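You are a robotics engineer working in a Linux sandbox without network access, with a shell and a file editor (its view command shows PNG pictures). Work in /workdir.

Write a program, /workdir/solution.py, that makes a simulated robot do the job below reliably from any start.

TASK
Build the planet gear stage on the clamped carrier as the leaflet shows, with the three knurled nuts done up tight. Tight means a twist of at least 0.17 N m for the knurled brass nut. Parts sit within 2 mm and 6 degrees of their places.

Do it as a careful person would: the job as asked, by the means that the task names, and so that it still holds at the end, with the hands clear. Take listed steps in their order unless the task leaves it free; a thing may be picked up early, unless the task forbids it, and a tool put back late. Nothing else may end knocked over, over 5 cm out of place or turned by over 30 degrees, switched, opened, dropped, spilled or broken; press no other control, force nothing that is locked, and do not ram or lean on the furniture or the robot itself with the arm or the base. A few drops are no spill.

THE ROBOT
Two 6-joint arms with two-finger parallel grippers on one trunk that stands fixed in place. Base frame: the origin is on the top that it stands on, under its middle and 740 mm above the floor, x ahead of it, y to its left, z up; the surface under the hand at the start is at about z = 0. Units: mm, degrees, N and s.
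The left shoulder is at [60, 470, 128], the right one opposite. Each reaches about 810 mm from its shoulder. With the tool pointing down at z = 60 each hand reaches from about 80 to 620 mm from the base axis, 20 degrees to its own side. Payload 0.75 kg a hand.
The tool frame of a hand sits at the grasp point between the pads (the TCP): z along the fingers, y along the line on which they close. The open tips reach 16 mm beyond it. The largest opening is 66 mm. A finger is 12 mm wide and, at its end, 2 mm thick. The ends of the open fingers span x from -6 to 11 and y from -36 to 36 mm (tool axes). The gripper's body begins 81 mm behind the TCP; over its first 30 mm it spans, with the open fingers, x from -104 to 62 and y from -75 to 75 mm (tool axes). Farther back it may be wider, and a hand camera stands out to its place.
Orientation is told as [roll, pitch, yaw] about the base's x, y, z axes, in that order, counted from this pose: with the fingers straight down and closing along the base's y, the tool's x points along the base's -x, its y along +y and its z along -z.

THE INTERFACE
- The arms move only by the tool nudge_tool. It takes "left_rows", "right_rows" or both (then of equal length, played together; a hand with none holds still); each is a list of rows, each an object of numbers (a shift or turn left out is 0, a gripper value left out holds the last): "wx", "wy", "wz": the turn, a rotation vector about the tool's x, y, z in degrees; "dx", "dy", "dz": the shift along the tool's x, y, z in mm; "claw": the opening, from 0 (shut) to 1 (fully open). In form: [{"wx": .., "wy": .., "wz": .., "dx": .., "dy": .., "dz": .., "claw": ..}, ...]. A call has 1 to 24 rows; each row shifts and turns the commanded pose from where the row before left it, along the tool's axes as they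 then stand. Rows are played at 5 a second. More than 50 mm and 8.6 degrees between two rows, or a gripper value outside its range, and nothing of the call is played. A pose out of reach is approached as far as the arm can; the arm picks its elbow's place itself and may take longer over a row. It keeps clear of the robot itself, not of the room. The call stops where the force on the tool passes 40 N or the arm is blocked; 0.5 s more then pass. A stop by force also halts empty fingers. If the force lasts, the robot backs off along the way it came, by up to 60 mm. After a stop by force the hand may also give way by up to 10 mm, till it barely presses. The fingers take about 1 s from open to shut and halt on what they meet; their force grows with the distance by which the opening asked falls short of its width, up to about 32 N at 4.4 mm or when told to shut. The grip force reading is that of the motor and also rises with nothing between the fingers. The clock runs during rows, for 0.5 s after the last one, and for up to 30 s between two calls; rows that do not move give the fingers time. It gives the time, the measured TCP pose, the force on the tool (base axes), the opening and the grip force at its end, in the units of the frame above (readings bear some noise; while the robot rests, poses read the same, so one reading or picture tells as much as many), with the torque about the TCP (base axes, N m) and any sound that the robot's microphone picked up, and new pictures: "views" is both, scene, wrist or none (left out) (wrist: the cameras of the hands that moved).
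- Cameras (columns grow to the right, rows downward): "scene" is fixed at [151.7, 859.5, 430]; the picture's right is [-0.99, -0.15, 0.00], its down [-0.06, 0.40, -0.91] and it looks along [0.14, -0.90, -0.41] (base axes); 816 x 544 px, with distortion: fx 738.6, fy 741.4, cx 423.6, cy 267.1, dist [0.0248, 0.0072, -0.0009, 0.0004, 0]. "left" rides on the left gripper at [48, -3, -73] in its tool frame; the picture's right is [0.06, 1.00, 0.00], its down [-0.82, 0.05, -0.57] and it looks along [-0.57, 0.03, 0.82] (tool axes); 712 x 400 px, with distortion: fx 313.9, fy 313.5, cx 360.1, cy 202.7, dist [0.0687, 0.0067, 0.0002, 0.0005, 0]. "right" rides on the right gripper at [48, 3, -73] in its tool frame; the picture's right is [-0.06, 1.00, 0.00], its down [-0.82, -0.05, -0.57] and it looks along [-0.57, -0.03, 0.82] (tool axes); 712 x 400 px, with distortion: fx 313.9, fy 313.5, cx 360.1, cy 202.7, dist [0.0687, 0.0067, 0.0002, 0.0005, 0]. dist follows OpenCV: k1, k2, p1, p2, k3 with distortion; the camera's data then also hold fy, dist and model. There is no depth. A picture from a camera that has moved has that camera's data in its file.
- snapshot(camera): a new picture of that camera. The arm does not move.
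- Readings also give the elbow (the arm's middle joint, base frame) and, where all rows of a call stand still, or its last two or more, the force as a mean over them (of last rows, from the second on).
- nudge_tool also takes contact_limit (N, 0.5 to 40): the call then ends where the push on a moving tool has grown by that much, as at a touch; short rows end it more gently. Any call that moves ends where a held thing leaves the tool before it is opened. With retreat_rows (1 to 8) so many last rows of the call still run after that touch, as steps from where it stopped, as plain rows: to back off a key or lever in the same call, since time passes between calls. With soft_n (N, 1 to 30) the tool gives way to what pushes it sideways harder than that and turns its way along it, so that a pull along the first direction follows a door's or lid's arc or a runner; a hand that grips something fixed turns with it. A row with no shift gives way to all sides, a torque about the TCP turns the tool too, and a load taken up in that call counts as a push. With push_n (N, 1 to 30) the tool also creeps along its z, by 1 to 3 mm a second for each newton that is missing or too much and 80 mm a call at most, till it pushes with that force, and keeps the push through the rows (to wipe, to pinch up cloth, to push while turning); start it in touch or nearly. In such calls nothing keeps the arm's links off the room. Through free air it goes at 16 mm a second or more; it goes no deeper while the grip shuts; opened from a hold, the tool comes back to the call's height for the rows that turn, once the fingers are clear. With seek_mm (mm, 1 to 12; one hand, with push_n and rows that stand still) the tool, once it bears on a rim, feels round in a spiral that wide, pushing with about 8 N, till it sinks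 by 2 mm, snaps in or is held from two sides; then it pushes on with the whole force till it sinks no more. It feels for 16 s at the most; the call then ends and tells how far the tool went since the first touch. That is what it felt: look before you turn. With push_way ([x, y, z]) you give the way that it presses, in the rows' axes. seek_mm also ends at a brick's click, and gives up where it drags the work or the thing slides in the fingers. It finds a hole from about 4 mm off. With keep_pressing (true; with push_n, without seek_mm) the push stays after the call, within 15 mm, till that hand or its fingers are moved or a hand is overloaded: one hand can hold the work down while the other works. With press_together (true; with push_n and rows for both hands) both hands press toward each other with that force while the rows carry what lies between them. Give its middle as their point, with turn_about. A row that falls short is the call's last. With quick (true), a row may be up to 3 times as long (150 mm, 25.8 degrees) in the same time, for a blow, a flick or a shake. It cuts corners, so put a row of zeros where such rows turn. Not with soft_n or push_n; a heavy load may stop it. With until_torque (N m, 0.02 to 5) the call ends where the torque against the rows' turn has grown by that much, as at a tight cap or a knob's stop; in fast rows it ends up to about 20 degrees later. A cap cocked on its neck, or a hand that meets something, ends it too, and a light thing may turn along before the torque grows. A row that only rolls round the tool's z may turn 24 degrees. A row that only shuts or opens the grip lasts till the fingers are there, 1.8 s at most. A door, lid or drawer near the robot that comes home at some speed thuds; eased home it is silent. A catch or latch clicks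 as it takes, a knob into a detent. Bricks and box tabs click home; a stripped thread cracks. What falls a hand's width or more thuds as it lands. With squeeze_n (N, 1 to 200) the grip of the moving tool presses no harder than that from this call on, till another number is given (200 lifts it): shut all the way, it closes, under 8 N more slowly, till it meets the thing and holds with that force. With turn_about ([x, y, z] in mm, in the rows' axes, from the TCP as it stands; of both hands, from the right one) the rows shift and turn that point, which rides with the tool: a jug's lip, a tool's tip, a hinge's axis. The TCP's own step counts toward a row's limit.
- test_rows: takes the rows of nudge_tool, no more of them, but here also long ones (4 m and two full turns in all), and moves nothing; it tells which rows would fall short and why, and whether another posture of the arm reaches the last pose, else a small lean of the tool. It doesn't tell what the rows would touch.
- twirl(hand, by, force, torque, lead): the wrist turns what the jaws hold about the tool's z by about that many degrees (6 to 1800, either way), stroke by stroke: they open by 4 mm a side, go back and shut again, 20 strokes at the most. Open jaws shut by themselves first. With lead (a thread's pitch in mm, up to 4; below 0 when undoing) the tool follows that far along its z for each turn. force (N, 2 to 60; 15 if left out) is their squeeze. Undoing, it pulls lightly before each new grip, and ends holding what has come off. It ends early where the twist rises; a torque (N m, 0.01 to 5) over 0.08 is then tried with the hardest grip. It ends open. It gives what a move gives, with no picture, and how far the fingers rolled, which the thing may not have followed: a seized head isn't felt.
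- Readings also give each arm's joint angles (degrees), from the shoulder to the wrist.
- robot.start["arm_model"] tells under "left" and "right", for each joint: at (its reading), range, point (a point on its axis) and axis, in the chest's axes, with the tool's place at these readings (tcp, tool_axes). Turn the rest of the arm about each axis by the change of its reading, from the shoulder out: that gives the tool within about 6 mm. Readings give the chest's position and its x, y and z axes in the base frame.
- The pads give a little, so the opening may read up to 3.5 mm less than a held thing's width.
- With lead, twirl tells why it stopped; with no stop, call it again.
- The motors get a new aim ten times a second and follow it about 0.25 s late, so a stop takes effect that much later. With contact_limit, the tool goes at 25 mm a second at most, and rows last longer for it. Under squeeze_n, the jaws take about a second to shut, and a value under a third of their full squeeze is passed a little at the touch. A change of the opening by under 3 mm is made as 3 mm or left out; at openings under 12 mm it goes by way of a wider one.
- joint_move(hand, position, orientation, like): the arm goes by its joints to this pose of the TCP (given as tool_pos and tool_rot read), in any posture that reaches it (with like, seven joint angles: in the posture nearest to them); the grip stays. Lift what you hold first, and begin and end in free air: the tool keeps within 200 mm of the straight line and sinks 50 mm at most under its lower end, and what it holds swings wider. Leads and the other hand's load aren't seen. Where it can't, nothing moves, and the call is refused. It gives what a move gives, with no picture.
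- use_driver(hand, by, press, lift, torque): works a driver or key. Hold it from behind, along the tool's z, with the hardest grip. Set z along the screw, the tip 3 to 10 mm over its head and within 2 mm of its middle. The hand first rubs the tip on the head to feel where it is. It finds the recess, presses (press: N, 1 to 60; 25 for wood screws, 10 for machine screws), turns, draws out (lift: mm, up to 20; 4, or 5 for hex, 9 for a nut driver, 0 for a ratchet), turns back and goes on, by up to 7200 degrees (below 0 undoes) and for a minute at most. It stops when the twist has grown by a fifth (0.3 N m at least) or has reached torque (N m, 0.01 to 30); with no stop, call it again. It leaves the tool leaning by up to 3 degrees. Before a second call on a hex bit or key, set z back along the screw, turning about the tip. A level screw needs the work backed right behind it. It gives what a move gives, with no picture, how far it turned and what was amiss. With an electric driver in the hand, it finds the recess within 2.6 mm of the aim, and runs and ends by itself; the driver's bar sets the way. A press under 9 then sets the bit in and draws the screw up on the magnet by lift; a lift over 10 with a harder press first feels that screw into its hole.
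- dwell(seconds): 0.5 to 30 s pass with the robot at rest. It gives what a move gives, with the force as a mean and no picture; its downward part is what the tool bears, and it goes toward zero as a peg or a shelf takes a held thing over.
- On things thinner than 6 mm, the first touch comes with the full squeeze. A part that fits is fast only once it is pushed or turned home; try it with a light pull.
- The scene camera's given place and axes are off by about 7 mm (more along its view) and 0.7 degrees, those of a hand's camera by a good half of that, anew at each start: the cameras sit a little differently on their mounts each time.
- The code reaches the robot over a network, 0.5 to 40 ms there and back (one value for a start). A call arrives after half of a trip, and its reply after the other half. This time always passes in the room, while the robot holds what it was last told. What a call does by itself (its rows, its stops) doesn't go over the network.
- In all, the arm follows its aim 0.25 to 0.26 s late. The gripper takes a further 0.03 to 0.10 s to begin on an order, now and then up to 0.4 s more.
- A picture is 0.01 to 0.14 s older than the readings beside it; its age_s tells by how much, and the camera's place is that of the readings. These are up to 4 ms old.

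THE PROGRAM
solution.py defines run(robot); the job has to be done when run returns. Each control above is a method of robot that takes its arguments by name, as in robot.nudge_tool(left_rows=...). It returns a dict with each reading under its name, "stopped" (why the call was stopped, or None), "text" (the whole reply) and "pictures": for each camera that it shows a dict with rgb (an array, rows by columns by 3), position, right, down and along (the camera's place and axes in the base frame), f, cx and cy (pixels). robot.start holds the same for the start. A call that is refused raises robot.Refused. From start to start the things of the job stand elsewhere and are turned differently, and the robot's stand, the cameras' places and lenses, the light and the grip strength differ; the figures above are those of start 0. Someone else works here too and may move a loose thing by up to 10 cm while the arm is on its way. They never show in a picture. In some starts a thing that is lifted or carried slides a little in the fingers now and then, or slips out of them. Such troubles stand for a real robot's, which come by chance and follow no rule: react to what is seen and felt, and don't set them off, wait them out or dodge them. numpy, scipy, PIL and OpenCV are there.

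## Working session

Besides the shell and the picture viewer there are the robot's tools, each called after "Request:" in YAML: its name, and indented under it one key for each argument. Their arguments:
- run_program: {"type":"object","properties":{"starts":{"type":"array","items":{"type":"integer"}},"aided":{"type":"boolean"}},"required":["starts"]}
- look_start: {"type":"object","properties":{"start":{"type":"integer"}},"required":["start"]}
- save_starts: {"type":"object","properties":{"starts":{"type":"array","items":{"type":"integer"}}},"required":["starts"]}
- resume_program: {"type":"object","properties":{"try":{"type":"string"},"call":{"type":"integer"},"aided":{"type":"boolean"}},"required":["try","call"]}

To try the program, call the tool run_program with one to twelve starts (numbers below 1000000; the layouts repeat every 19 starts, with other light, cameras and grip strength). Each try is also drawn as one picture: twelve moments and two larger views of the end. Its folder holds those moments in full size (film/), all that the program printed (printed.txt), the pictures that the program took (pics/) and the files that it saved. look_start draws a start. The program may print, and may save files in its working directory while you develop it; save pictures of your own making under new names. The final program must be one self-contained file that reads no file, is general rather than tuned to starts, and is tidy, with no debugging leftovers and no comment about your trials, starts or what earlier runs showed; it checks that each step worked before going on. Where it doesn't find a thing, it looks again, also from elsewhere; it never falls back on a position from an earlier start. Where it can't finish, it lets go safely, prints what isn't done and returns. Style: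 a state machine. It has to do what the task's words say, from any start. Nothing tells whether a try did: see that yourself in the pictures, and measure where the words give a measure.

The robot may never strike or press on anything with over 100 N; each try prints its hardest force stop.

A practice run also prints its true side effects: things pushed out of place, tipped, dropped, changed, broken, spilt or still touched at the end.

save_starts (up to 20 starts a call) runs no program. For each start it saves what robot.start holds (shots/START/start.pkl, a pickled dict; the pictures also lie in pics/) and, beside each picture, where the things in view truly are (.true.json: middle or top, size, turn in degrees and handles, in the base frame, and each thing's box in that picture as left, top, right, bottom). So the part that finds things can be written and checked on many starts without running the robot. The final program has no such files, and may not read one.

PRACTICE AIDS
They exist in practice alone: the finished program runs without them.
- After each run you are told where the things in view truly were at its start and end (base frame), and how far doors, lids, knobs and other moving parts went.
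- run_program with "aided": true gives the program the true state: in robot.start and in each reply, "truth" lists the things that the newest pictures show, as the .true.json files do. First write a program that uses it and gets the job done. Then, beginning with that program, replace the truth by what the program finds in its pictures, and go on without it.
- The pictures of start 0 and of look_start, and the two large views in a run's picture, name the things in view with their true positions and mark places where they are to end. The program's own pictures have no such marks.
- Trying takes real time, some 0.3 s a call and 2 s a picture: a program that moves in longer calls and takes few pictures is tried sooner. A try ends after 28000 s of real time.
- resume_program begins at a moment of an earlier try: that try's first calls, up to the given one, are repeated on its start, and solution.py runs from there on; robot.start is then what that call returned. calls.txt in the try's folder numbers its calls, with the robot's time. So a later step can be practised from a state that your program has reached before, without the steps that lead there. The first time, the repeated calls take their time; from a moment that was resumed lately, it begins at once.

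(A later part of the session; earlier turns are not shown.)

```bash
cd /workdir; cat src/00* src/10* src/20* src/30* src/40* 
```

```text
"""Builds the planet gear stage on the clamped carrier."""

from dataclasses import dataclass, replace
from enum import Enum, auto
from functools import cached_property

import cv2
import numpy as np
from scipy.spatial.transform import Rotation

# ---------------------------------------------------------------- geometry (mm, degrees)

UP = np.array([0.0, 0.0, 1.0])
TOOL_DOWN = np.diag([-1.0, 1.0, -1.0])


def rot(vector):
    """Rotation matrix of a rotation vector."""
    return cv2.Rodrigues(np.radians(np.asarray(vector, float)))[0]


def rotvec(matrix):
    """Rotation vector of a rotation matrix or a pose."""
    return Rotation.from_matrix(matrix[:3, :3]).as_rotvec(degrees=True)


def pose(rotation=None, position=(0, 0, 0)):
    out = np.eye(4)
    if rotation is not None:
        out[:3, :3] = rotation
    out[:3, 3] = position
    return out


def upright(x, y, z=0.0, yaw=0.0):
    return pose(rot([0, 0, yaw]), [x, y, z])


def shifted(frames, by):
    """One or many poses, shifted in the outer axes."""
    out = np.array(frames, float)
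    out[..., :3, 3] += by
    return out


def spun(frame, angle, about):
    """The pose after a turn about the vertical through a point."""
    return upright(*about[:2], 0, angle) @ shifted(frame, -np.r_[about[:2], 0])


def stepped(frame, step):
    """The pose after a shift and a turn about its own origin, both in the outer axes."""
    return pose(rot(step[3:]) @ frame[:3, :3], frame[:3, 3] + step[:3])


def step_between(a, b):
    """The step that takes pose a to pose b."""
    return np.r_[b[:3, 3] - a[:3, 3], rotvec(b[:3, :3] @ a[:3, :3].T)]


def inverse(frame):
    return pose(frame[:3, :3].T, -frame[:3, :3].T @ frame[:3, 3])


def apply(frame, points):
    return np.asarray(points, float) @ frame[:3, :3].T + frame[:3, 3]


def apply_all(frames, points):
    """The points as each of many poses carries them."""
    return points @ np.swapaxes(frames[..., :3, :3], -1, -2) + frames[..., None, :3, 3]


def polar(radius, angle):
    return radius * np.array([np.cos(np.radians(angle)), np.sin(np.radians(angle))])


def bearing_of(vector):
    return np.degrees(np.arctan2(vector[1], vector[0]))


def yaw_of(frame):
    return bearing_of(frame[:2, 0])


def tilt_of(frames):
    return np.degrees(np.arccos(np.clip(frames[..., 2, 2], -1, 1)))


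def lean_of(tools):
    return 180 - tilt_of(tools)


def wrap(angle, period=360.0):
    return (angle + period / 2) % period - period / 2


def norm(vector):
    return float(np.linalg.norm(vector))


def dot(a, b):
    return (a * b).sum(-1)


def unit(vectors):
    return vectors / (np.linalg.norm(vectors, axis=-1, keepdims=True) + 1e-12)


# ---------------------------------------------------------------- pictures and edge fitting

class Shape:
    """Edges of a thing in its own frame, and the upright tubes that make it opaque.

    rims: (x, y, radius, z, arc, weight), where arc says which half shows as an edge.
    sides: (x, y, radius, z0, z1, weight), the outlines of upright cylinders.
    lines: (from, to, facing, weight), seen only from the side that facing points to.
    tubes: (x, y, inner radius, outer radius, z0, z1).
    """

    ALL, NEAR, FAR = 0, 1, -1

    def __init__(self, rims=(), sides=(), lines=(), tubes=()):
        self.rims, self.sides, self.lines = list(rims), list(sides), list(lines)
        self.tubes = np.array(list(tubes), float).reshape(-1, 6)

    def moved(self, x, y, z, yaw=0.0):
        frame = upright(x, y, z, yaw)

        def xy(item):
            return tuple(apply(frame, [item[0], item[1], 0])[:2])

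        return Shape([(*xy(r), r[2], r[3] + z, *r[4:]) for r in self.rims],
                     [(*xy(s), s[2], s[3] + z, s[4] + z, s[5]) for s in self.sides],
                     [(apply(frame, a), apply(frame, b), frame[:3, :3] @ n, w) for a, b, n, w in self.lines],
                     [(*xy(t), t[2], t[3], t[4] + z, t[5] + z) for t in self.tubes])

    def __add__(self, other):
        return Shape(self.rims + other.rims, self.sides + other.sides, self.lines + other.lines,
                     np.vstack([self.tubes, other.tubes]))

    def samples(self, eye, spacing):
        """Points, tangents and weights along the edges, for a camera at eye."""
        out = []
        for x, y, radius, z, arc, weight in self.rims:
            angles = np.linspace(0, 2 * np.pi, max(12, int(6.3 * radius / spacing)), endpoint=False)
            outward = np.c_[np.cos(angles), np.sin(angles), 0 * angles]
            if arc:
                outward = outward[arc * outward[:, :2] @ unit(eye[:2] - (x, y)) > -0.1]
            out.append((outward * radius + (x, y, z), np.cross(UP, outward), weight))
        lines = [(a, b, weight) for a, b, facing, weight in self.lines if np.dot(facing, eye - a) >= 0]
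        for x, y, radius, z0, z1, weight in self.sides:
            away = eye[:2] - (x, y)
            if norm(away) > 1.2 * radius:
                half = np.degrees(np.arccos(radius / norm(away)))
                for sign in (-1, 1):
                    foot = polar(radius, bearing_of(away) + sign * half) + (x, y)
                    lines.append(((*foot, z0), (*foot, z1), weight))
        for a, b, weight in lines:
            along = np.subtract(b, a)
            count = max(2, int(norm(along) / spacing))
            shares = (np.arange(count)[:, None] + 0.5) / count
            out.append((a + shares * along, np.tile(unit(along), (count, 1)), weight))
        return (np.vstack([o[0] for o in out]), np.vstack([o[1] for o in out]),
                np.concatenate([np.full(len(o[0]), float(o[2])) for o in out]))

    def hides(self, points, eye, margin=-0.25):
        """Which of the points lie behind a tube, grown by margin, for a camera at eye."""
        hidden = np.zeros(len(points), bool)
        ray = eye - points
        rise = np.where(abs(ray[:, 2]) < 1e-6, 1e-6, ray[:, 2])
        flat = (ray[:, :2] ** 2).sum(1) + 1e-9
        for x, y, inner, outer, z0, z1 in self.tubes:
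            a, b = (z0 - margin - points[:, 2]) / rise, (z1 + margin - points[:, 2]) / rise
            enter, leave = np.maximum(np.minimum(a, b), 0), np.minimum(np.maximum(a, b), 1)
            start = points[:, :2] - (x, y)
            closest = np.clip(-(start * ray[:, :2]).sum(1) / flat, enter, leave)
            near, first, last = (np.linalg.norm(start + t[:, None] * ray[:, :2], axis=1)
                                 for t in (closest, enter, leave))
            hidden |= (leave > enter) & (near < outer + margin) & (np.maximum(first, last) > inner - margin)
        return hidden

    def gap(self, points):
        """How near each point comes to a tube."""
        gap = np.full(points.shape[:-1], np.inf)
        for x, y, inner, outer, z0, z1 in self.tubes:
            radius = np.hypot(points[..., 0] - x, points[..., 1] - y)
            aside = np.maximum(radius - outer, inner - radius) if inner else radius - outer
            over = np.maximum(points[..., 2] - z1, z0 - points[..., 2])
            gap = np.minimum(gap, np.hypot(aside.clip(0), over.clip(0)) + np.minimum(np.maximum(aside, over), 0))
        return gap


@dataclass
class Fit:
    pose: np.ndarray
    score: float          # share of the visible edge points that lie on an edge of the picture
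    count: int            # number of visible edge points
    info: np.ndarray      # what the edges alone tell about a step of the pose


class View:
    """A picture, the pose of its camera, and the pixels that the fingers leave free."""

    def __init__(self, picture):
        self.rgb = picture['rgb'].astype(np.float32)
        self.focal = np.array([picture['f'], picture.get('fy', picture['f'])])
        self.centre = np.array([picture['cx'], picture['cy']])
        self.dist = np.array(picture.get('dist', np.zeros(5)), float)
        axes = np.array([picture['right'], picture['down'], picture['along']]).T
        self.camera = pose(Rotation.from_matrix(axes).as_matrix(), picture['position'])
        self.free = np.ones(self.rgb.shape[:2], bool)
        self.smooth = cv2.GaussianBlur(self.rgb, (0, 0), 0.7)

    @property
    def eye(self):
        return self.camera[:3, 3]

    def project(self, points):
        local = apply(inverse(self.camera), points)
        flat = local[..., :2] / np.maximum(local[..., 2:], 1.0)
        x, y = flat[..., 0], flat[..., 1]
        r2 = np.minimum(x * x + y * y, 4.0)
        k1, k2, p1, p2, k3 = self.dist
        gain = 1 + r2 * (k1 + r2 * (k2 + r2 * k3))
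        bent = np.stack([x * gain + 2 * p1 * x * y + p2 * (r2 + 2 * x * x),
                         y * gain + 2 * p2 * x * y + p1 * (r2 + 2 * y * y)], -1)
        return bent * self.focal + self.centre

    def rays(self, pixels):
        lens = np.array([[self.focal[0], 0, self.centre[0]], [0, self.focal[1], self.centre[1]], [0, 0, 1]])
        flat = cv2.undistortPoints(np.array(pixels, float).reshape(-1, 1, 2), lens, self.dist).reshape(-1, 2)
        return np.c_[flat, np.ones(len(flat))] @ self.camera[:3, :3].T

    def on_level(self, pixels, z):
        """Where the rays through the pixels meet the level z."""
        rays = self.rays(pixels)
        return self.eye + rays * ((z - self.eye[2]) / np.minimum(rays[:, 2:], -0.05))

    def shows(self, pixels, border=3):
        height, width = self.free.shape
        u, v = np.round(pixels).astype(int).T
        inside = (u >= border) & (u < width - border) & (v >= border) & (v < height - border)
        return inside & self.free[np.clip(v, 0, height - 1), np.clip(u, 0, width - 1)]

    def edges(self, shape, frame, cover=(), pitch=3.0):
        """The shape's visible edge points, their tangents and weights, about pitch pixels apart.

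        cover lists the (shape, pose) pairs of other things that may be in the way.
        """
        eye = apply(inverse(frame), self.eye)
        points, tangents, weights = shape.samples(eye, pitch * norm(eye) / self.focal[0])
        world = apply(frame, points)
        keep = self.shows(self.project(world))
        keep[keep] = ~shape.hides(points[keep], eye)
        for other, other_frame in cover:
            back = inverse(other_frame)
            keep[keep] = ~other.hides(apply(back, world[keep]), apply(back, self.eye), 0.7)
        return points[keep], tangents[keep], weights[keep]

    def normals(self, frame, points, tangents):
        """The pixels of edge points and the edges' normals there."""
        pixels = self.project(apply(frame, points))
        along = unit(self.project(apply(frame, points + 0.1 * tangents)) - pixels)
        return pixels, along[:, ::-1] * (1, -1)

    def nearest_edges(self, pixels, normals, reach):
        """Offset along each normal to the likeliest edge within reach, and that edge's contrast."""
        offsets = np.arange(-np.ceil(reach) - 1, np.ceil(reach) + 1.1, 0.5)
        grid = (pixels[:, None] + offsets[:, None] * normals[:, None]).astype(np.float32)
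        aside = (0.8 * normals[:, None, ::-1] * (1, -1)).astype(np.float32)
        profile = sum(cv2.remap(self.smooth, grid + side * aside, None, cv2.INTER_CUBIC,
                                borderMode=cv2.BORDER_REPLICATE) for side in (-1, 1)) / 2
        slope = np.linalg.norm(profile[:, 2:] - profile[:, :-2], axis=2)
        before, here, after = slope[:, :-2], slope[:, 1:-1], slope[:, 2:]
        contrast = here / (profile[:, 2:-2].mean(2) + 40)
        merit = np.sqrt(contrast) * np.exp(-(offsets[2:-2] / reach) ** 2) * (here >= before) * (here > after)
        at = np.arange(len(pixels)), merit.argmax(1)
        fine = 0.25 * (before[at] - after[at]) / np.minimum(before[at] - 2 * here[at] + after[at], -1e-6)
        return offsets[2:-2][at[1]] + np.clip(fine, -0.25, 0.25), contrast[at] * (merit[at] > 0)

    def match(self, frame, points, tangents, weights, reach):
        """Offsets to the picture's edges, their robust weights, and their rates of change with a step."""
        pixels, normals = self.normals(frame, points, tangents)
        offsets, contrast = self.nearest_edges(pixels, normals, reach)
        trust = weights * np.clip(contrast / 0.08 - 0.25, 0, 1) / (1 + (offsets / (0.4 * reach)) ** 2) ** 2
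        world = apply(frame, points)
        shift = np.stack([((self.project(world + 0.1 * axis) - pixels) * normals).sum(1) * 10
                          for axis in np.eye(3)], 1)
        return offsets, trust, np.c_[shift, np.radians(np.cross(world - frame[:3, 3], shift))]

    def fit(self, shape, frame, spread, cover=(), reaches=(4, 3, 2, 1.5, 1.5), prior=None):
        """Pose of the shape that lays its edges on the picture's, starting at frame.

        spread gives how far the pose may lie from the prior (frame, if left out): six standard
        deviations or their covariance.
        """
        prior = frame if prior is None else prior
        spread = np.asarray(spread, float)
        stiffness = np.linalg.inv(spread if spread.ndim == 2 else np.diag(spread ** 2))
        for reach in reaches:
            points, tangents, weights = self.edges(shape, frame, cover)
            if len(points) < 8:
                return Fit(frame, 0.0, len(points), np.zeros((6, 6)))
            for _ in range(2):
                offsets, trust, rates = self.match(frame, points, tangents, weights, reach)
                weighted = rates.T * trust * (1.5 / reach) ** 2
                info = weighted @ rates
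                pull = weighted @ offsets + stiffness @ step_between(frame, prior)
                frame = stepped(frame, np.linalg.solve(info + stiffness, pull))
        return Fit(frame, float(trust.sum() / weights.sum()), len(points), info)

    def find(self, shape, frame, spread, cover=()):
        """Like fit, for a shape that may lie many pixels from where frame puts it."""
        sight = unit(frame[:3, 3] - self.eye)
        deep = np.sqrt(sight @ spread[:3, :3] @ sight)
        radius = 2 + 3 * np.sqrt(np.linalg.eigvalsh(spread[:3, :3])[-1])
        starts = [self.search(shape, shifted(frame, depth * sight), radius, cover)
                  for depth in ((-1.3 * deep, 0, 1.3 * deep) if deep > 4 else (0,))]
        if abs(self.project(starts[0][:3, 3]) - self.project(frame[:3, 3])).max() > 2:
            starts.append(frame)
        reaches = (9, 7, 5, 4, 3, 2, 2) if radius > 12 else (5, 3, 2, 2)
        return max((self.fit(shape, start, spread, cover, reaches, frame) for start in starts),
                   key=lambda fit: fit.score)

    def search(self, shape, frame, radius, cover=()):
        """The frame, shifted across the line of sight by up to radius mm to where its edges fit best."""
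        points, tangents, weights = self.edges(shape, frame, cover, pitch=4.0)
        if len(points) < 8:
            return frame
        middle = apply(frame, points.mean(0))
        depth = (middle - self.eye) @ self.camera[:3, 2]
        span = int(np.ceil(radius * self.focal[0] / depth))
        pixels, normals = self.normals(frame, points, tangents)
        ways = np.round(bearing_of(normals.T) / 22.5).astype(int) % 8
        maps = np.pad(self.edge_maps, ((0, 0), (span, span), (span, span)), constant_values=0.15)
        votes = np.zeros((2 * span + 1, 2 * span + 1), np.float32)
        for (u, v), way, weight in zip(np.round(pixels).astype(int), ways, weights):
            votes += weight * maps[way, v:v + 2 * span + 1, u:u + 2 * span + 1]
        best = np.array(np.unravel_index(votes.argmax(), votes.shape))[::-1] - span
        return shifted(frame, self.eye + depth * self.rays(self.project(middle) + best)[0] - middle)

    @cached_property
    def edge_maps(self):
        """For eight directions, how clearly each pixel lies on an edge across that direction."""
        image = cv2.GaussianBlur(self.rgb, (0, 0), 1.2)
        light = image.mean(2, keepdims=True) + 40
        gx, gy = (cv2.Sobel(image, -1, *order, scale=0.125) / light for order in ((1, 0), (0, 1)))
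        xx, xy, yy = (gx * gx).sum(2), (gx * gy).sum(2), (gy * gy).sum(2)
        total = xx + yy + 1e-9
        strength = np.clip(np.sqrt(total) / 0.08 - 0.15, 0, 1)
        maps = []
        for way in range(8):
            c, s = polar(1, 22.5 * way).astype(np.float32)
            maps.append(np.where(self.free, strength * ((c * c * xx + 2 * c * s * xy + s * s * yy) / total) ** 3, 0.15))
        return np.array(maps, np.float32)

    @cached_property
    def cast(self):
        """Redness, blueness and brightness (logarithms), each counted from that of the green table."""
        logs = np.log(cv2.GaussianBlur(self.rgb, (0, 0), 1.0) + 4)
        cast = np.dstack([logs[..., 0] - logs[..., 1], logs[..., 2] - logs[..., 1], logs[..., 1]])
        green = (cast[..., 0] < -0.18) & (cast[..., 1] < 0.05) & (cast[..., 2] > 4.0) & self.free
        return cast - np.median(cast[green] if green.sum() > 500 else cast.reshape(-1, 3), axis=0)

    @cached_property
    def tint(self):
        """The same, counted from the table nearby, which takes out soft shadows."""
        rough = cv2.morphologyEx(self.cast[..., 2], cv2.MORPH_GRADIENT, np.ones((11, 11))) > 0.2
        plain = ((abs(self.cast) < (0.12, 0.12, 0.8)).all(2) & ~rough & self.free).astype(np.float32)
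        return self.cast - cv2.blur(self.cast * plain[..., None], (61, 61)) / (cv2.blur(plain, (61, 61))[..., None] + 0.005)

    @cached_property
    def warm(self):
        """The pixels that are redder than the table, as bare metal is."""
        return self.tint[..., 0] > 0.12

    @cached_property
    def marked(self):
        """The pixels that don't show the table."""
        return self.warm | (abs(self.tint[..., 1]) > 0.2) | (abs(self.tint[..., 2]) > 0.3)


def filled(pieces, size):
    """The mask of an outline, given by the pixels of each of its convex pieces."""
    mask = np.zeros(size, np.uint8)
    for pixels in pieces:
        cv2.fillConvexPoly(mask, cv2.convexHull(np.round(pixels * 8).astype(np.int32)), 1, shift=3)
    return mask > 0


def grown(mask, pixels):
    disc = cv2.getStructuringElement(cv2.MORPH_ELLIPSE, (2 * pixels + 1, 2 * pixels + 1))
    return cv2.dilate(mask.astype(np.uint8), disc) > 0


# ---------------------------------------------------------------- the gripper (tool axes)

FULL_OPENING = 66.0
TIP = 16.0                                  # how far the fingertips reach beyond the TCP
TIP_FRONT, TIP_BACK = 8.4, -1.45            # where a fingertip's end lies along x
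FRONT_EDGE = np.array([0.201, 0.436, -1.0])
BACK_EDGE = np.array([-0.362, 0.101, -1.0])
BODY = np.array([(x, y * side, z) for side in (-1, 1) for x, y, z in (
    (62, 15, -70), (62, 20, -100), (40, 25, -70), (25, 45, -65), (25, 75, -65), (0, 75, -65), (-30, 75, -65),
    (-30, 45, -65), (-55, 25, -85), (-80, 25, -88), (-104, 25, -88), (-104, 25, -135), (-30, 75, -105),
    (25, 75, -105), (40, 30, -150), (-50, 30, -150), (35, 40, -200), (-35, 40, -200))], float)


def finger_corners(opening):
    """Outer front, inner front and inner back corner of the fingertip on the +y side."""
    y = opening / 2 - 0.04
    return np.array([[TIP_FRONT, y + 1.96, TIP], [TIP_FRONT, y, TIP], [TIP_BACK, y, TIP]])


def finger_shape(opening):
    outer, front, back = finger_corners(opening)
    edges = [(front - (1, 0, 0), back + (1, 0, 0), 2), (back + 2 * BACK_EDGE, back + 38 * BACK_EDGE, 1),
             (outer + 2 * FRONT_EDGE, outer + 36 * FRONT_EDGE, 1)]
    return Shape(lines=[(a * (1, side, 1), b * (1, side, 1), np.zeros(3), weight)
                        for side in (-1, 1) for a, b, weight in edges])


def finger_points(opening):
    """Points all over both fingers."""
    outer, front, back = finger_corners(opening)
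    sections = []
    for height in (0, 5, 11, 18, 26, 35, 46, 60):
        a, b = outer + height * FRONT_EDGE, back + height * BACK_EDGE
        sections += [np.linspace(a, (b[0], a[1], a[2]), 3), np.linspace((a[0], b[1], a[2]), b, 3)]
    return np.vstack([np.vstack(sections) * (1, side, 1) for side in (-1, 1)])


def blank_fingers(view, tool, opening):
    """Marks the pixels of the view that the fingers cover."""
    outer, front, back = finger_corners(opening)
    root = outer + 43 * FRONT_EDGE
    outline = np.vstack([np.linspace(root + (0, 75, 0), root, 6), np.linspace(root, outer, 6), [front],
                         np.linspace(back, back + 75 * BACK_EDGE, 8)])
    covered = np.zeros(view.free.shape, np.uint8)
    for side in (-1, 1):
        pixels = view.project(apply(tool, outline * (1, side, 1)))
        pixels = np.vstack([pixels, [pixels[-1, 0], 1000], [pixels[0, 0], 1000]])
        cv2.fillPoly(covered, [np.round(pixels).astype(np.int32)], 1)
    view.free &= cv2.dilate(covered, np.ones((7, 7), np.uint8)) == 0


def camera_mount(view, tool, opening):
    """The camera's true pose in the tool's axes, from the fingers in its picture, and the fit's score."""
    shape = finger_shape(opening)
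    fits = [view.fit(shape, view.search(shape, shifted(tool, depth * view.camera[:3, 2]), 14),
                     [5, 5, 5, 0.25, 0.25, 0.25], reaches=(6, 4, 3, 2, 1.5, 1.5), prior=tool)
            for depth in np.arange(-18, 19, 3)]
    best = max(fits, key=lambda fit: fit.score)
    return inverse(best.pose) @ view.camera, best.score


# ---------------------------------------------------------------- the carrier and the parts

DISC = 24.0                                   # height of the carrier's disc over the table
PIN_ANGLES, PIN_CIRCLE = (0, 120, 240), 27.0
STUD_ANGLES, STUD_CIRCLE = (60, 180, 300), 28.95
ALL, NEAR, FAR = Shape.ALL, Shape.NEAR, Shape.FAR


def carrier_shape():
    """The carrier, about the point of the table under its middle; x points at a pin's hole."""
    rims = [(0, 0, 57.25, DISC, ALL, 1), (0, 0, 5.28, DISC - 0.6, ALL, 1.5)]
    sides, lines, tubes = [], [], [(0, 0, 0, 56.5, 10, DISC - 1)]
    for pin, stud in zip(PIN_ANGLES, STUD_ANGLES):
        rims.append((*polar(PIN_CIRCLE, pin), 5.25, DISC - 0.6, ALL, 1.5))
        x, y = polar(STUD_CIRCLE, stud)
        rims += [(x, y, 5.85, DISC, NEAR, 0.7), (x, y, 6.0, DISC + 19.5, ALL, 0.5), (x, y, 2.85, DISC + 38.8, FAR, 0.5)]
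        sides += [(x, y, 5.85, DISC + 1, DISC + 18, 0.7), (x, y, 3.0, DISC + 21, DISC + 38, 0.7)]
        tubes += [(x, y, 0, 5.8, DISC, DISC + 19.5), (x, y, 0, 2.85, DISC, DISC + 38.8)]
    for a in (-1, 1):
        lines.append(((62.9 * a, -82, 10.2), (62.9 * a, 82, 10.2), (-a, 0, 0), 0.7))
        tubes += [(0, a * y, 0, 12, 10, 22) for y in (60, 72, 80)]
        for b in (-1, 1):
            lines.append(((14 * b, 90.6 * a, 10.2), (55 * b, 90.6 * a, 10.2), (0, -a, 0), 0.7))
            rims += [(51.7 * a, 79.6 * b, 4.3, 13.6, FAR, 0.7), (51.7 * a, 79.6 * b, 4.3, 10.4, NEAR, 0.7)]
    return Shape(rims, sides, lines, tubes)


CARRIER = carrier_shape()
BASE = np.array([63.0, 91.0])                 # half the size of the carrier's base plate
STAGE_TOP = DISC + 58                         # nothing on the carrier rises above this


def turned(rims, sides, tubes):
    """A shape made of circles, cylinders and tubes about one axis."""
    return Shape([(0, 0, *rim) for rim in rims], [(0, 0, *side) for side in sides], (),
                 [(0, 0, *tube) for tube in tubes])


def hoop(radius, z):
    return [(*polar(radius, angle), z) for angle in range(0, 360, 15)]


# redness, blueness and brightness of each metal's warmest spots, counted from the table's
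STEEL, DARK_STEEL, BRONZE, BRASS = (0.25, 0.09, 0.1), (0.1, 0.13, -0.65), (0.65, -0.68, -0.55), (0.45, -0.5, -0.1)


@dataclass(frozen=True, eq=False)
class Kind:
    name: str
    colour: tuple
    profile: tuple      # radius, lower and upper end of each cylinder of its body
    bore: float
    shape: Shape        # its edges as seen from above
    width: float        # between the fingers that hold it
    hold: float         # how far below its top the fingertips go
    straddle: float     # the opening at which the fingertips can press on its top
    tilts: tuple = (0,)     # how it can rest on the table
    period: float = 0       # the turn after which it fits again; 0 if any turn will do

    @property
    def height(self):
        return self.profile[-1][2]

    @property
    def radius(self):
        return max(radius for radius, _, _ in self.profile)

    @property
    def reversible(self):
        return len(self.profile) == 1

    @cached_property
    def outline(self):
        """Its plain edges, good from any side."""
        rims = [(radius, z, ALL, 0.7) for radius, *ends in self.profile for z in ends]
        rims += [(self.bore, z, ALL, 1) for z in (0, self.height) if self.bore]
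        return turned(rims, [(radius, z0 + 0.5, z1 - 0.5, 1) for radius, z0, z1 in self.profile if z1 - z0 > 4],
                      [(self.bore and self.bore + 0.3, radius - 0.2, z0 + 0.2, z1 - 0.2) for radius, z0, z1 in self.profile])

    @cached_property
    def hoops(self):
        """Points round both ends of each cylinder."""
        return np.array([hoop(radius, z0) + hoop(radius, z1) for radius, z0, z1 in self.profile])

    def rest(self, tilt):
        """Its pose when it rests with its middle over the origin and its top end tilted towards x."""
        frame = pose(rot([0, tilt, 0])) @ pose(None, [0, 0, -self.height / 2])
        return shifted(frame, -UP * apply(frame, self.hoops)[..., 2].min())


PIN = Kind('pin', STEEL, ((5, 0, 39),), 0,
           turned([(3.8, 39, ALL, 1), (4.96, 37.7, NEAR, 1), (4.92, 0.5, NEAR, 0.7)], [(4.92, 2, 37, 0.7)],
                  [(0, 3.5, 0, 38.5), (0, 4.7, 2, 37)]), 10, 14, 0, (0, 90))
BUSH = Kind('bush', BRONZE, ((10.9, 0, 2), (7.45, 2, 19)), 5.2,
            turned([(10.8, 1.6, ALL, 1), (7.42, 1.8, NEAR, 0.5), (6.85, 19, ALL, 0.7), (5.17, 18.9, ALL, 1)],
                   [(7.42, 3, 18, 1)], [(5.5, 7.1, 1, 18.3), (5.5, 10.3, 0, 1.2)]), 15, 10, 12, (0, 101, 180))
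PLANET = Kind('planet', STEEL, ((16.2, 0, 16),), 8,
              turned([(12.58, 16, ALL, 1), (8.37, 16, NEAR, 1), (7.6, 15, FAR, 1), (7.85, 0, FAR, 0.4)], [],
                     [(8.6, 12, 0, 15.7), (8.6, 15, 1, 13)]), 33, 10, 19, (0, 90))
RING = Kind('ring', DARK_STEEL, ((53, 0, 18),), 40.5,
            turned([(53, 18, ALL, 1), (52.9, 0, NEAR, 1), (44.8, 18, FAR, 0.3)], [(53, 1, 17, 1)],
                   [(45.5, 52.5, 0, 17.5), (41, 46, 1, 15)]), 12.5, 9, 0)
SUN = Kind('sun', STEEL, ((5, 0, 10), (13, 10, 26.5), (7, 26.5, 38.5), (5, 38.5, 54)), 0,
           turned([(3.75, 54, ALL, 1), (4.96, 52.5, NEAR, 1), (7.0, 38.6, ALL, 1), (9.47, 26.8, ALL, 1),
                   (6.92, 26.8, NEAR, 1)], [(4.96, 40, 52, 0.7), (6.92, 28, 37, 0.7)],
                  [(0, 3.5, 0, 53.5), (0, 4.7, 0, 52), (0, 6.7, 10, 38), (0, 9.2, 10, 26.3), (0, 12, 11, 24)]),
           10, 12, 0, (0, 90))
PLATE = Kind('plate', STEEL, ((37.8, 0, 8), (16.3, 8, 17)), 7.1,
             turned([(37.65, 8, ALL, 1), (37.8, 0, NEAR, 0.4), (16.4, 17, ALL, 0.7), (13.4, 16, ALL, 0.7),
                     (16.15, 8, NEAR, 0.7), (7.13, 9, ALL, 1)], [(16.15, 9, 16, 0.7)],
                    [(14, 15.7, 7, 16.5), (7.6, 37.2, 0, 7.6)])
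             + Shape([(*polar(PIN_CIRCLE, angle), 5.4, 8, ALL, 1.5) for angle in PIN_ANGLES]
                     + [(*polar(STUD_CIRCLE, angle), 3.6, 8, ALL, 1.5) for angle in STUD_ANGLES]), 32.5, 7, 27, period=120)
BEARING = Kind('bearing', STEEL, ((13, 0, 8),), 5.2,
               turned([(12.93, 8, ALL, 1), (10.63, 8, ALL, 1), (7.58, 8, ALL, 1), (5.22, 8, ALL, 1)],
                      [(12.95, 0.5, 7, 0.4)], [(5.5, 12.6, 0, 7.7)]), 26, 5, 17, (0, 90))
NUT = Kind('nut', BRASS, ((6.9, 0, 10.8), (12, 10.8, 22)), 3.4,
           turned([(11.65, 22, ALL, 1), (3.39, 22, ALL, 1.5), (12.0, 10.8, NEAR, 0.7), (6.9, 0, NEAR, 0.7)],
                  [(12.0, 11.5, 21, 0.7), (6.9, 0.5, 10, 0.7)], [(3.6, 11.4, 11, 21.7), (3.6, 6.6, 0, 11)]),
           24, 9, 12, (0, 90, 180))
KINDS = (PIN, BUSH, PLANET, RING, SUN, PLATE, BEARING, NUT)


@dataclass(frozen=True, eq=False)
class Slot:
    """A part's place on the carrier; heights are those of the part's foot over the table."""

    kind: Kind
    place: tuple
    seat: float
    entry: float        # where it first meets a close fit
    loose: float        # where the fingers let go of it

    @property
    def clear(self):
        """Where it hangs over all that is on the carrier."""
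        return max(self.entry + 16, DISC + 48)

    def frame(self, carrier, height, turn=0.0):
        return carrier @ upright(*self.place, height, turn)


def leaflet():
    """The slots in the order of the leaflet's steps."""
    pins = [tuple(polar(PIN_CIRCLE, angle)) for angle in PIN_ANGLES]
    studs = [tuple(polar(STUD_CIRCLE, angle)) for angle in STUD_ANGLES]
    steps = [(PIN, pins, -12, 0, -10), (BUSH, pins, 0, 27.5, 3), (PLANET, pins, 2, 19, 5), (RING, [(0, 0)], 0, 18, 9),
             (SUN, [(0, 0)], -10, 7, -8), (PLATE, [(0, 0)], 20, 39, 22), (BEARING, [(0, 0)], 29.5, 44, 34.5),
             (NUT, studs, 28, 39, 35)]
    return [Slot(kind, place, *(DISC + height for height in heights))
            for kind, places, *heights in steps for place in places]
```

```bash
cd /workdir; cat src/45* src/50* 
```

```text
# ---------------------------------------------------------------- spotting loose parts

@dataclass(eq=False)
class Part:
    """A loose part; heading is where its top end points if it lies, else its turn."""

    kind: Kind
    tilt: float
    place: np.ndarray
    heading: float = 0.0
    score: float = 0.0

    @property
    def frame(self):
        return upright(*self.place, 0, self.heading) @ self.kind.rest(self.tilt)

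    @property
    def middle(self):
        return self.frame @ pose(None, [0, 0, self.kind.height / 2])

    @property
    def shape(self):
        """Its edges about its middle."""
        return (self.kind.outline if self.tilt else self.kind.shape).moved(0, 0, -self.kind.height / 2)

    @property
    def lying(self):
        return self.tilt % 180 != 0

    @property
    def span(self):
        """How wide the fingers must open to pass it."""
        return 2 * self.kind.radius if self.tilt else self.kind.width

    @property
    def period(self):
        """The change of heading after which it is the same again; 0 if any will do."""
        return (180 if self.kind.reversible else 360) if self.lying else self.kind.period

    def face(self, frame):
        """Takes its heading from a pose in which it was seen."""
        if self.period:
            self.heading += wrap(bearing_of(frame[:2, 2 * self.lying]) - self.heading, self.period)

    def pieces(self, view):
        return view.project(apply(self.frame, self.kind.hoops))

    def shown(self, view):
        """How much of it, and of a margin round it, lies in the clear part of the view."""
        pixels = self.pieces(view).reshape(-1, 2)
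        return view.shows(pixels + 4 * unit(pixels - pixels.mean(0))).mean()


def patches(view, mask):
    """The middle and the area of each patch of a mask, and the way along which it stretches on the table."""
    mask = cv2.morphologyEx((mask & view.free).astype(np.uint8), cv2.MORPH_CLOSE, np.ones((3, 3)))
    for contour in cv2.findContours(mask, cv2.RETR_CCOMP, cv2.CHAIN_APPROX_NONE)[0]:
        if cv2.contourArea(contour, oriented=True) < -8:
            moments = cv2.moments(contour)
            along = np.linalg.eigh(np.cov(view.on_level(contour[:, 0], 10)[:, :2].T))[1][:, 1]
            yield np.array([moments['m10'], moments['m01']]) / moments['m00'], moments['m00'], bearing_of(along)


def guesses(view, toppled):
    """Parts that could make the patches of the view, roughly placed; those of a toppled kind may lie any way."""
    for mask in (view.marked, view.warm):
        for pixel, area, along in patches(view, mask):
            distance = norm(view.on_level(pixel, 10)[0] - view.eye)
            area *= (distance / view.focal[0]) ** 2
            for kind in KINDS if distance < 600 else ():
                if not 0.4 * kind.width ** 2 < area < 12 * kind.radius * max(kind.radius, kind.height / 1.5):
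                    continue
                for tilt in kind.tilts if kind in toppled else (0,):
                    part = Part(kind, tilt, np.zeros(2))
                    top_face = mask is view.warm and not tilt and kind.colour is STEEL
                    place = view.on_level(pixel, kind.height if top_face else part.middle[2, 3])[0, :2]
                    for turn in range(0, part.period if part.lying else 1, 30):
                        yield replace(part, place=place, heading=along + turn)


def agreement(view, part):
    """How well the colours bear out a part: it fills its outline, and the table shows round it."""
    pieces, scale = part.pieces(view), view.focal[0] / norm(part.frame[:3, 3] - view.eye)
    near, far = 1 + 2.5 * scale, 3 + 7 * scale
    corner = np.maximum(pieces.min((0, 1)) - far, 0).astype(int)
    window = tuple(slice(first, max(int(last), 0)) for first, last in zip(corner, pieces.max((0, 1)) + far))[::-1]
    free, tint, marked = view.free[window], view.tint[window], view.marked[window]
    if not free.any():
        return 0.0
    body = filled(pieces - corner, free.shape)
    ends = view.project(apply(part.frame, [hoop(part.kind.bore, z) for z in (0, part.kind.height)])) - corner
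    body &= ~(filled(ends[:1], free.shape) & filled(ends[1:], free.shape))
    apart = cv2.distanceTransform((~body).astype(np.uint8), cv2.DIST_L2, 3)
    inside, halo = body & free, (apart > near) & (apart < far) & free
    if inside.sum() < 12 or halo.sum() < 12:
        return 0.0
    warmest = tint[inside][np.argsort(-tint[inside][:, 0])[:inside.sum() // 8]]
    off_colour = norm((np.median(warmest, axis=0) - part.kind.colour) / (0.5, 0.5, 1.2))
    full = (marked | (tint[..., 2] < -0.15))[inside].mean()
    return full * (1 - marked[halo].mean()) ** 1.5 * np.exp(-off_colour ** 2)


def settle(view, part, leeway):
    """Shifts and turns the part on the table to where its edges fit the picture, and scores it."""
    shape, spread = part.shape, [leeway, leeway, 2, 1, 1, 15 if part.lying else 3]
    starts = [view.search(shape, part.middle @ upright(0, 0, 0, turn), 1.5 * leeway)
              for turn in np.arange(0, part.kind.period or 1, 10)]
    fit = max((view.fit(shape, start, spread, reaches=(3, 2, 2)) for start in starts), key=lambda fit: fit.score)
    part.place = view.on_level(view.project(fit.pose[:3, 3]), part.middle[2, 3])[0, :2]
    part.face(fit.pose)
    part.score = np.sqrt(fit.score) * agreement(view, part)


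def overlap(a, b):
    return norm(a.place - b.place) < 0.8 * (a.kind.radius + b.kind.radius) + 8


def spot_parts(view, toppled=()):
    """The loose parts that the view shows."""
    tried, found = [], []
    for score, part in sorted(((agreement(view, part), part) for part in guesses(view, toppled)), key=lambda g: -g[0]):
        rivals = [other for other in tried if overlap(part, other)]
        alike = sum(other.kind is part.kind and other.tilt == part.tilt for other in rivals)
        if score > 0.15 and alike < 2 + part.lying and all(other.score < score + 0.2 for other in rivals):
            settle(view, part, 5)
            tried.append(part)
    for part in sorted(tried, key=lambda part: -part.score):
        if part.score > 0.3 and not any(overlap(part, other) for other in found):
            found.append(part)
    return [part for part in found if part.shown(view) > (0.7 if part.kind.radius > 30 else 0.95)]


# ---------------------------------------------------------------- kinematics and calibration

HANDS = ('left', 'right')
JOINTS = [0, 1, 3, 4, 5, 6]     # waist, shoulder, elbow, forearm roll, wrist pitch, wrist roll
HAND_LENGTH = 199.7             # from the wrist to the TCP


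def wrist_of(tools):
    return tools[..., :3, 3] - HAND_LENGTH * tools[..., :3, 2]


class Chain:
    """The kinematics of one arm, for joint angles as its motors read them."""

    LOW = np.array([-60.0, -70.0, 20.0, -110.0, 12.0, -168.0])
    HIGH = np.array([76.5, 64.0, 165.0, 110.0, 118.0, 168.0])     # farther in, the waist meets the trunk

    def __init__(self, start, hand):
        model = start['arm_model'][hand]
        chest = pose(np.array(start['chest axes']).T, start['chest position'])
        self.zero = np.array(model['at'])[JOINTS]
        self.axes = unit(np.array(model['axis'])[JOINTS]) @ chest[:3, :3].T
        self.points = apply(chest, np.array(model['point'])[JOINTS])
        self.tool = chest @ pose(Rotation.from_matrix(np.array(model['tool_axes']).T).as_matrix(), model['tcp'])
        self.shoulder = self.points[1]
        self.upper, self.lower = norm(self.points[2] - self.shoulder), norm(wrist_of(self.tool) - self.points[2])
        self.home = self.posture(self.tool)
        self.signs = np.sign(wrap(self.posture(self.forward(self.zero + 1)) - self.home))

    def links(self, angles):
        """The tool's pose, and each joint's axis and a point on it."""
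        frame, axes, points = np.eye(4), [], []
        for axis, point, turn in zip(self.axes, self.points, angles - self.zero):
            axes.append(frame[:3, :3] @ axis)
            points.append(frame[:3, :3] @ point + frame[:3, 3])
            rotation = rot(axis * turn)
            frame = frame @ pose(rotation, point - rotation @ point)
        return frame @ self.tool, np.array(axes), np.array(points)

    def forward(self, angles):
        return self.links(angles)[0]

    def rates(self, angles, about=None):
        """The tool's step (told about a point, else the TCP) for a degree of each joint."""
        tool, axes, points = self.links(angles)
        about = tool[:3, 3] if about is None else about
        return np.vstack([np.radians(np.cross(axes, about - points)).T, axes.T])

    def load(self, angles):
        """About the torque (N m) that the arm's own weight puts on each joint."""
        tool, axes, points = self.links(angles)
        wrist = wrist_of(tool)
        masses = [(1, 0.8, 0.3 * points[1] + 0.7 * points[2]), (2, 0.73, 0.37 * points[2] + 0.63 * wrist),
                  (5, 0.57, wrist + 92 * tool[:3, 2])]
        return np.array([sum(axes[joint] @ np.cross(at - points[joint], -0.00981 * mass * UP)
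                             for last, mass, at in masses if joint <= last) for joint in range(6)])

    def posture(self, tools):
        """The angles between the links, elbow up, for one or many poses of the tool."""
        reach = wrist_of(tools) - self.shoulder
        out, length = unit(reach * (1, 1, 0)), np.linalg.norm(reach, axis=-1)
        bend = np.arccos(np.clip((length ** 2 - self.upper ** 2 - self.lower ** 2) / (2 * self.upper * self.lower), -1, 1))
        rise = (np.arcsin(reach[..., 2] / length)
                + np.arctan2(self.lower * np.sin(bend), self.upper + self.lower * np.cos(bend)))
        fore = out * np.cos(rise - bend)[..., None] + UP * np.sin(rise - bend)[..., None]
        side, along, across = np.cross(UP, out), tools[..., :3, 2], tools[..., :3, 1]
        hinge = unit(np.cross(fore, along))
        return np.degrees(np.stack([np.arctan2(out[..., 1], out[..., 0]), rise, bend,
                                    np.arctan2(dot(np.cross(side, hinge), fore), dot(side, hinge)),
                                    np.arccos(np.clip(dot(fore, along), -1, 1)),
                                    np.arctan2(dot(np.cross(hinge, across), along), dot(hinge, across))], -1))

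    def solve(self, tools):
        """The joint angles for one or many poses; the elbow is straight where they lie too far."""
        return wrap(self.zero + self.signs * (self.posture(tools) - self.home))

    def margins(self, angles):
        return np.minimum(angles - self.LOW, self.HIGH - angles)


class Calibration:
    """Kalman filter for how far each joint truly stands from its reading, and for where things are.

    Each arm has six offsets and three compliances (shoulder, elbow, wrist pitch). The carrier has a
    place and a turn, and the loose part that is being watched has a place on the table.
    """

    ARM = {'left': slice(0, 9), 'right': slice(9, 18)}
    CARRIER, WATCHED = slice(18, 22), slice(22, 24)
    DRIFT = np.array([0.05, 0.07, 0.1, 0.15, 0.15, 0.1])     # offsets' wander over 30 degrees of travel

    def __init__(self):
        self.state = np.r_[[0, 0.8, 0, 0, 0, 0, -0.11, 0, 0] * 2, np.zeros(6)]
        self.covariance = np.diag(np.r_[[1.5, 1.0, 1.2, 4.0, 1.2, 3.5, 0.06, 0.3, 0.6] * 2, 20, 20, 2, 3, 1, 1] ** 2)

    @property
    def carrier(self):
        return upright(*self.state[self.CARRIER])

    @property
    def table(self):
        return self.state[self.CARRIER][2]

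    @property
    def watched(self):
        return upright(*self.state[self.WATCHED], self.table)

    def watch(self, place, spread):
        self.state[self.WATCHED] = place[:2]
        self.covariance[self.WATCHED, :] = self.covariance[:, self.WATCHED] = 0
        self.covariance[self.WATCHED, self.WATCHED] = spread ** 2 * np.eye(2)

    @staticmethod
    def terms(chain, angles):
        return np.c_[np.eye(6), np.diag(chain.load(angles))[:, [1, 2, 4]]]

    def error(self, hand, chain, angles):
        return self.terms(chain, angles) @ self.state[self.ARM[hand]]

    def travelled(self, hand, change):
        at = np.arange(6) + self.ARM[hand].start
        self.covariance[at, at] += self.DRIFT ** 2 * min(abs(change).max() / 30, 1.5)

    def sensitivity(self, hand, chain, angles, frame, on_carrier):
        """How the seen pose of the carrier, or else of the watched part, changes with the state."""
        rates = np.zeros((6, len(self.state)))
        true_angles = angles + self.error(hand, chain, angles)
        rates[:, self.ARM[hand]] = -chain.rates(true_angles, frame[:3, 3]) @ self.terms(chain, angles)
        rates[2, self.CARRIER.start + 2] = 1
        if on_carrier:
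            rates[[0, 1, 5], self.CARRIER.start + np.array([0, 1, 3])] = 1
        else:
            rates[:2, self.WATCHED] = np.eye(2)
        return rates

    def spread(self, rates, scatter):
        return rates @ self.covariance @ rates.T + np.diag(np.square(scatter))

    def update(self, rates, spread, step, info):
        """Takes in a fit that moved a thing by step from where it was expected within spread."""
        stiffness = np.linalg.inv(spread)
        gain = self.covariance @ rates.T @ stiffness
        self.state = self.state + gain @ step
        self.covariance = self.covariance - gain @ (spread - np.linalg.inv(info + stiffness)) @ gain.T
```

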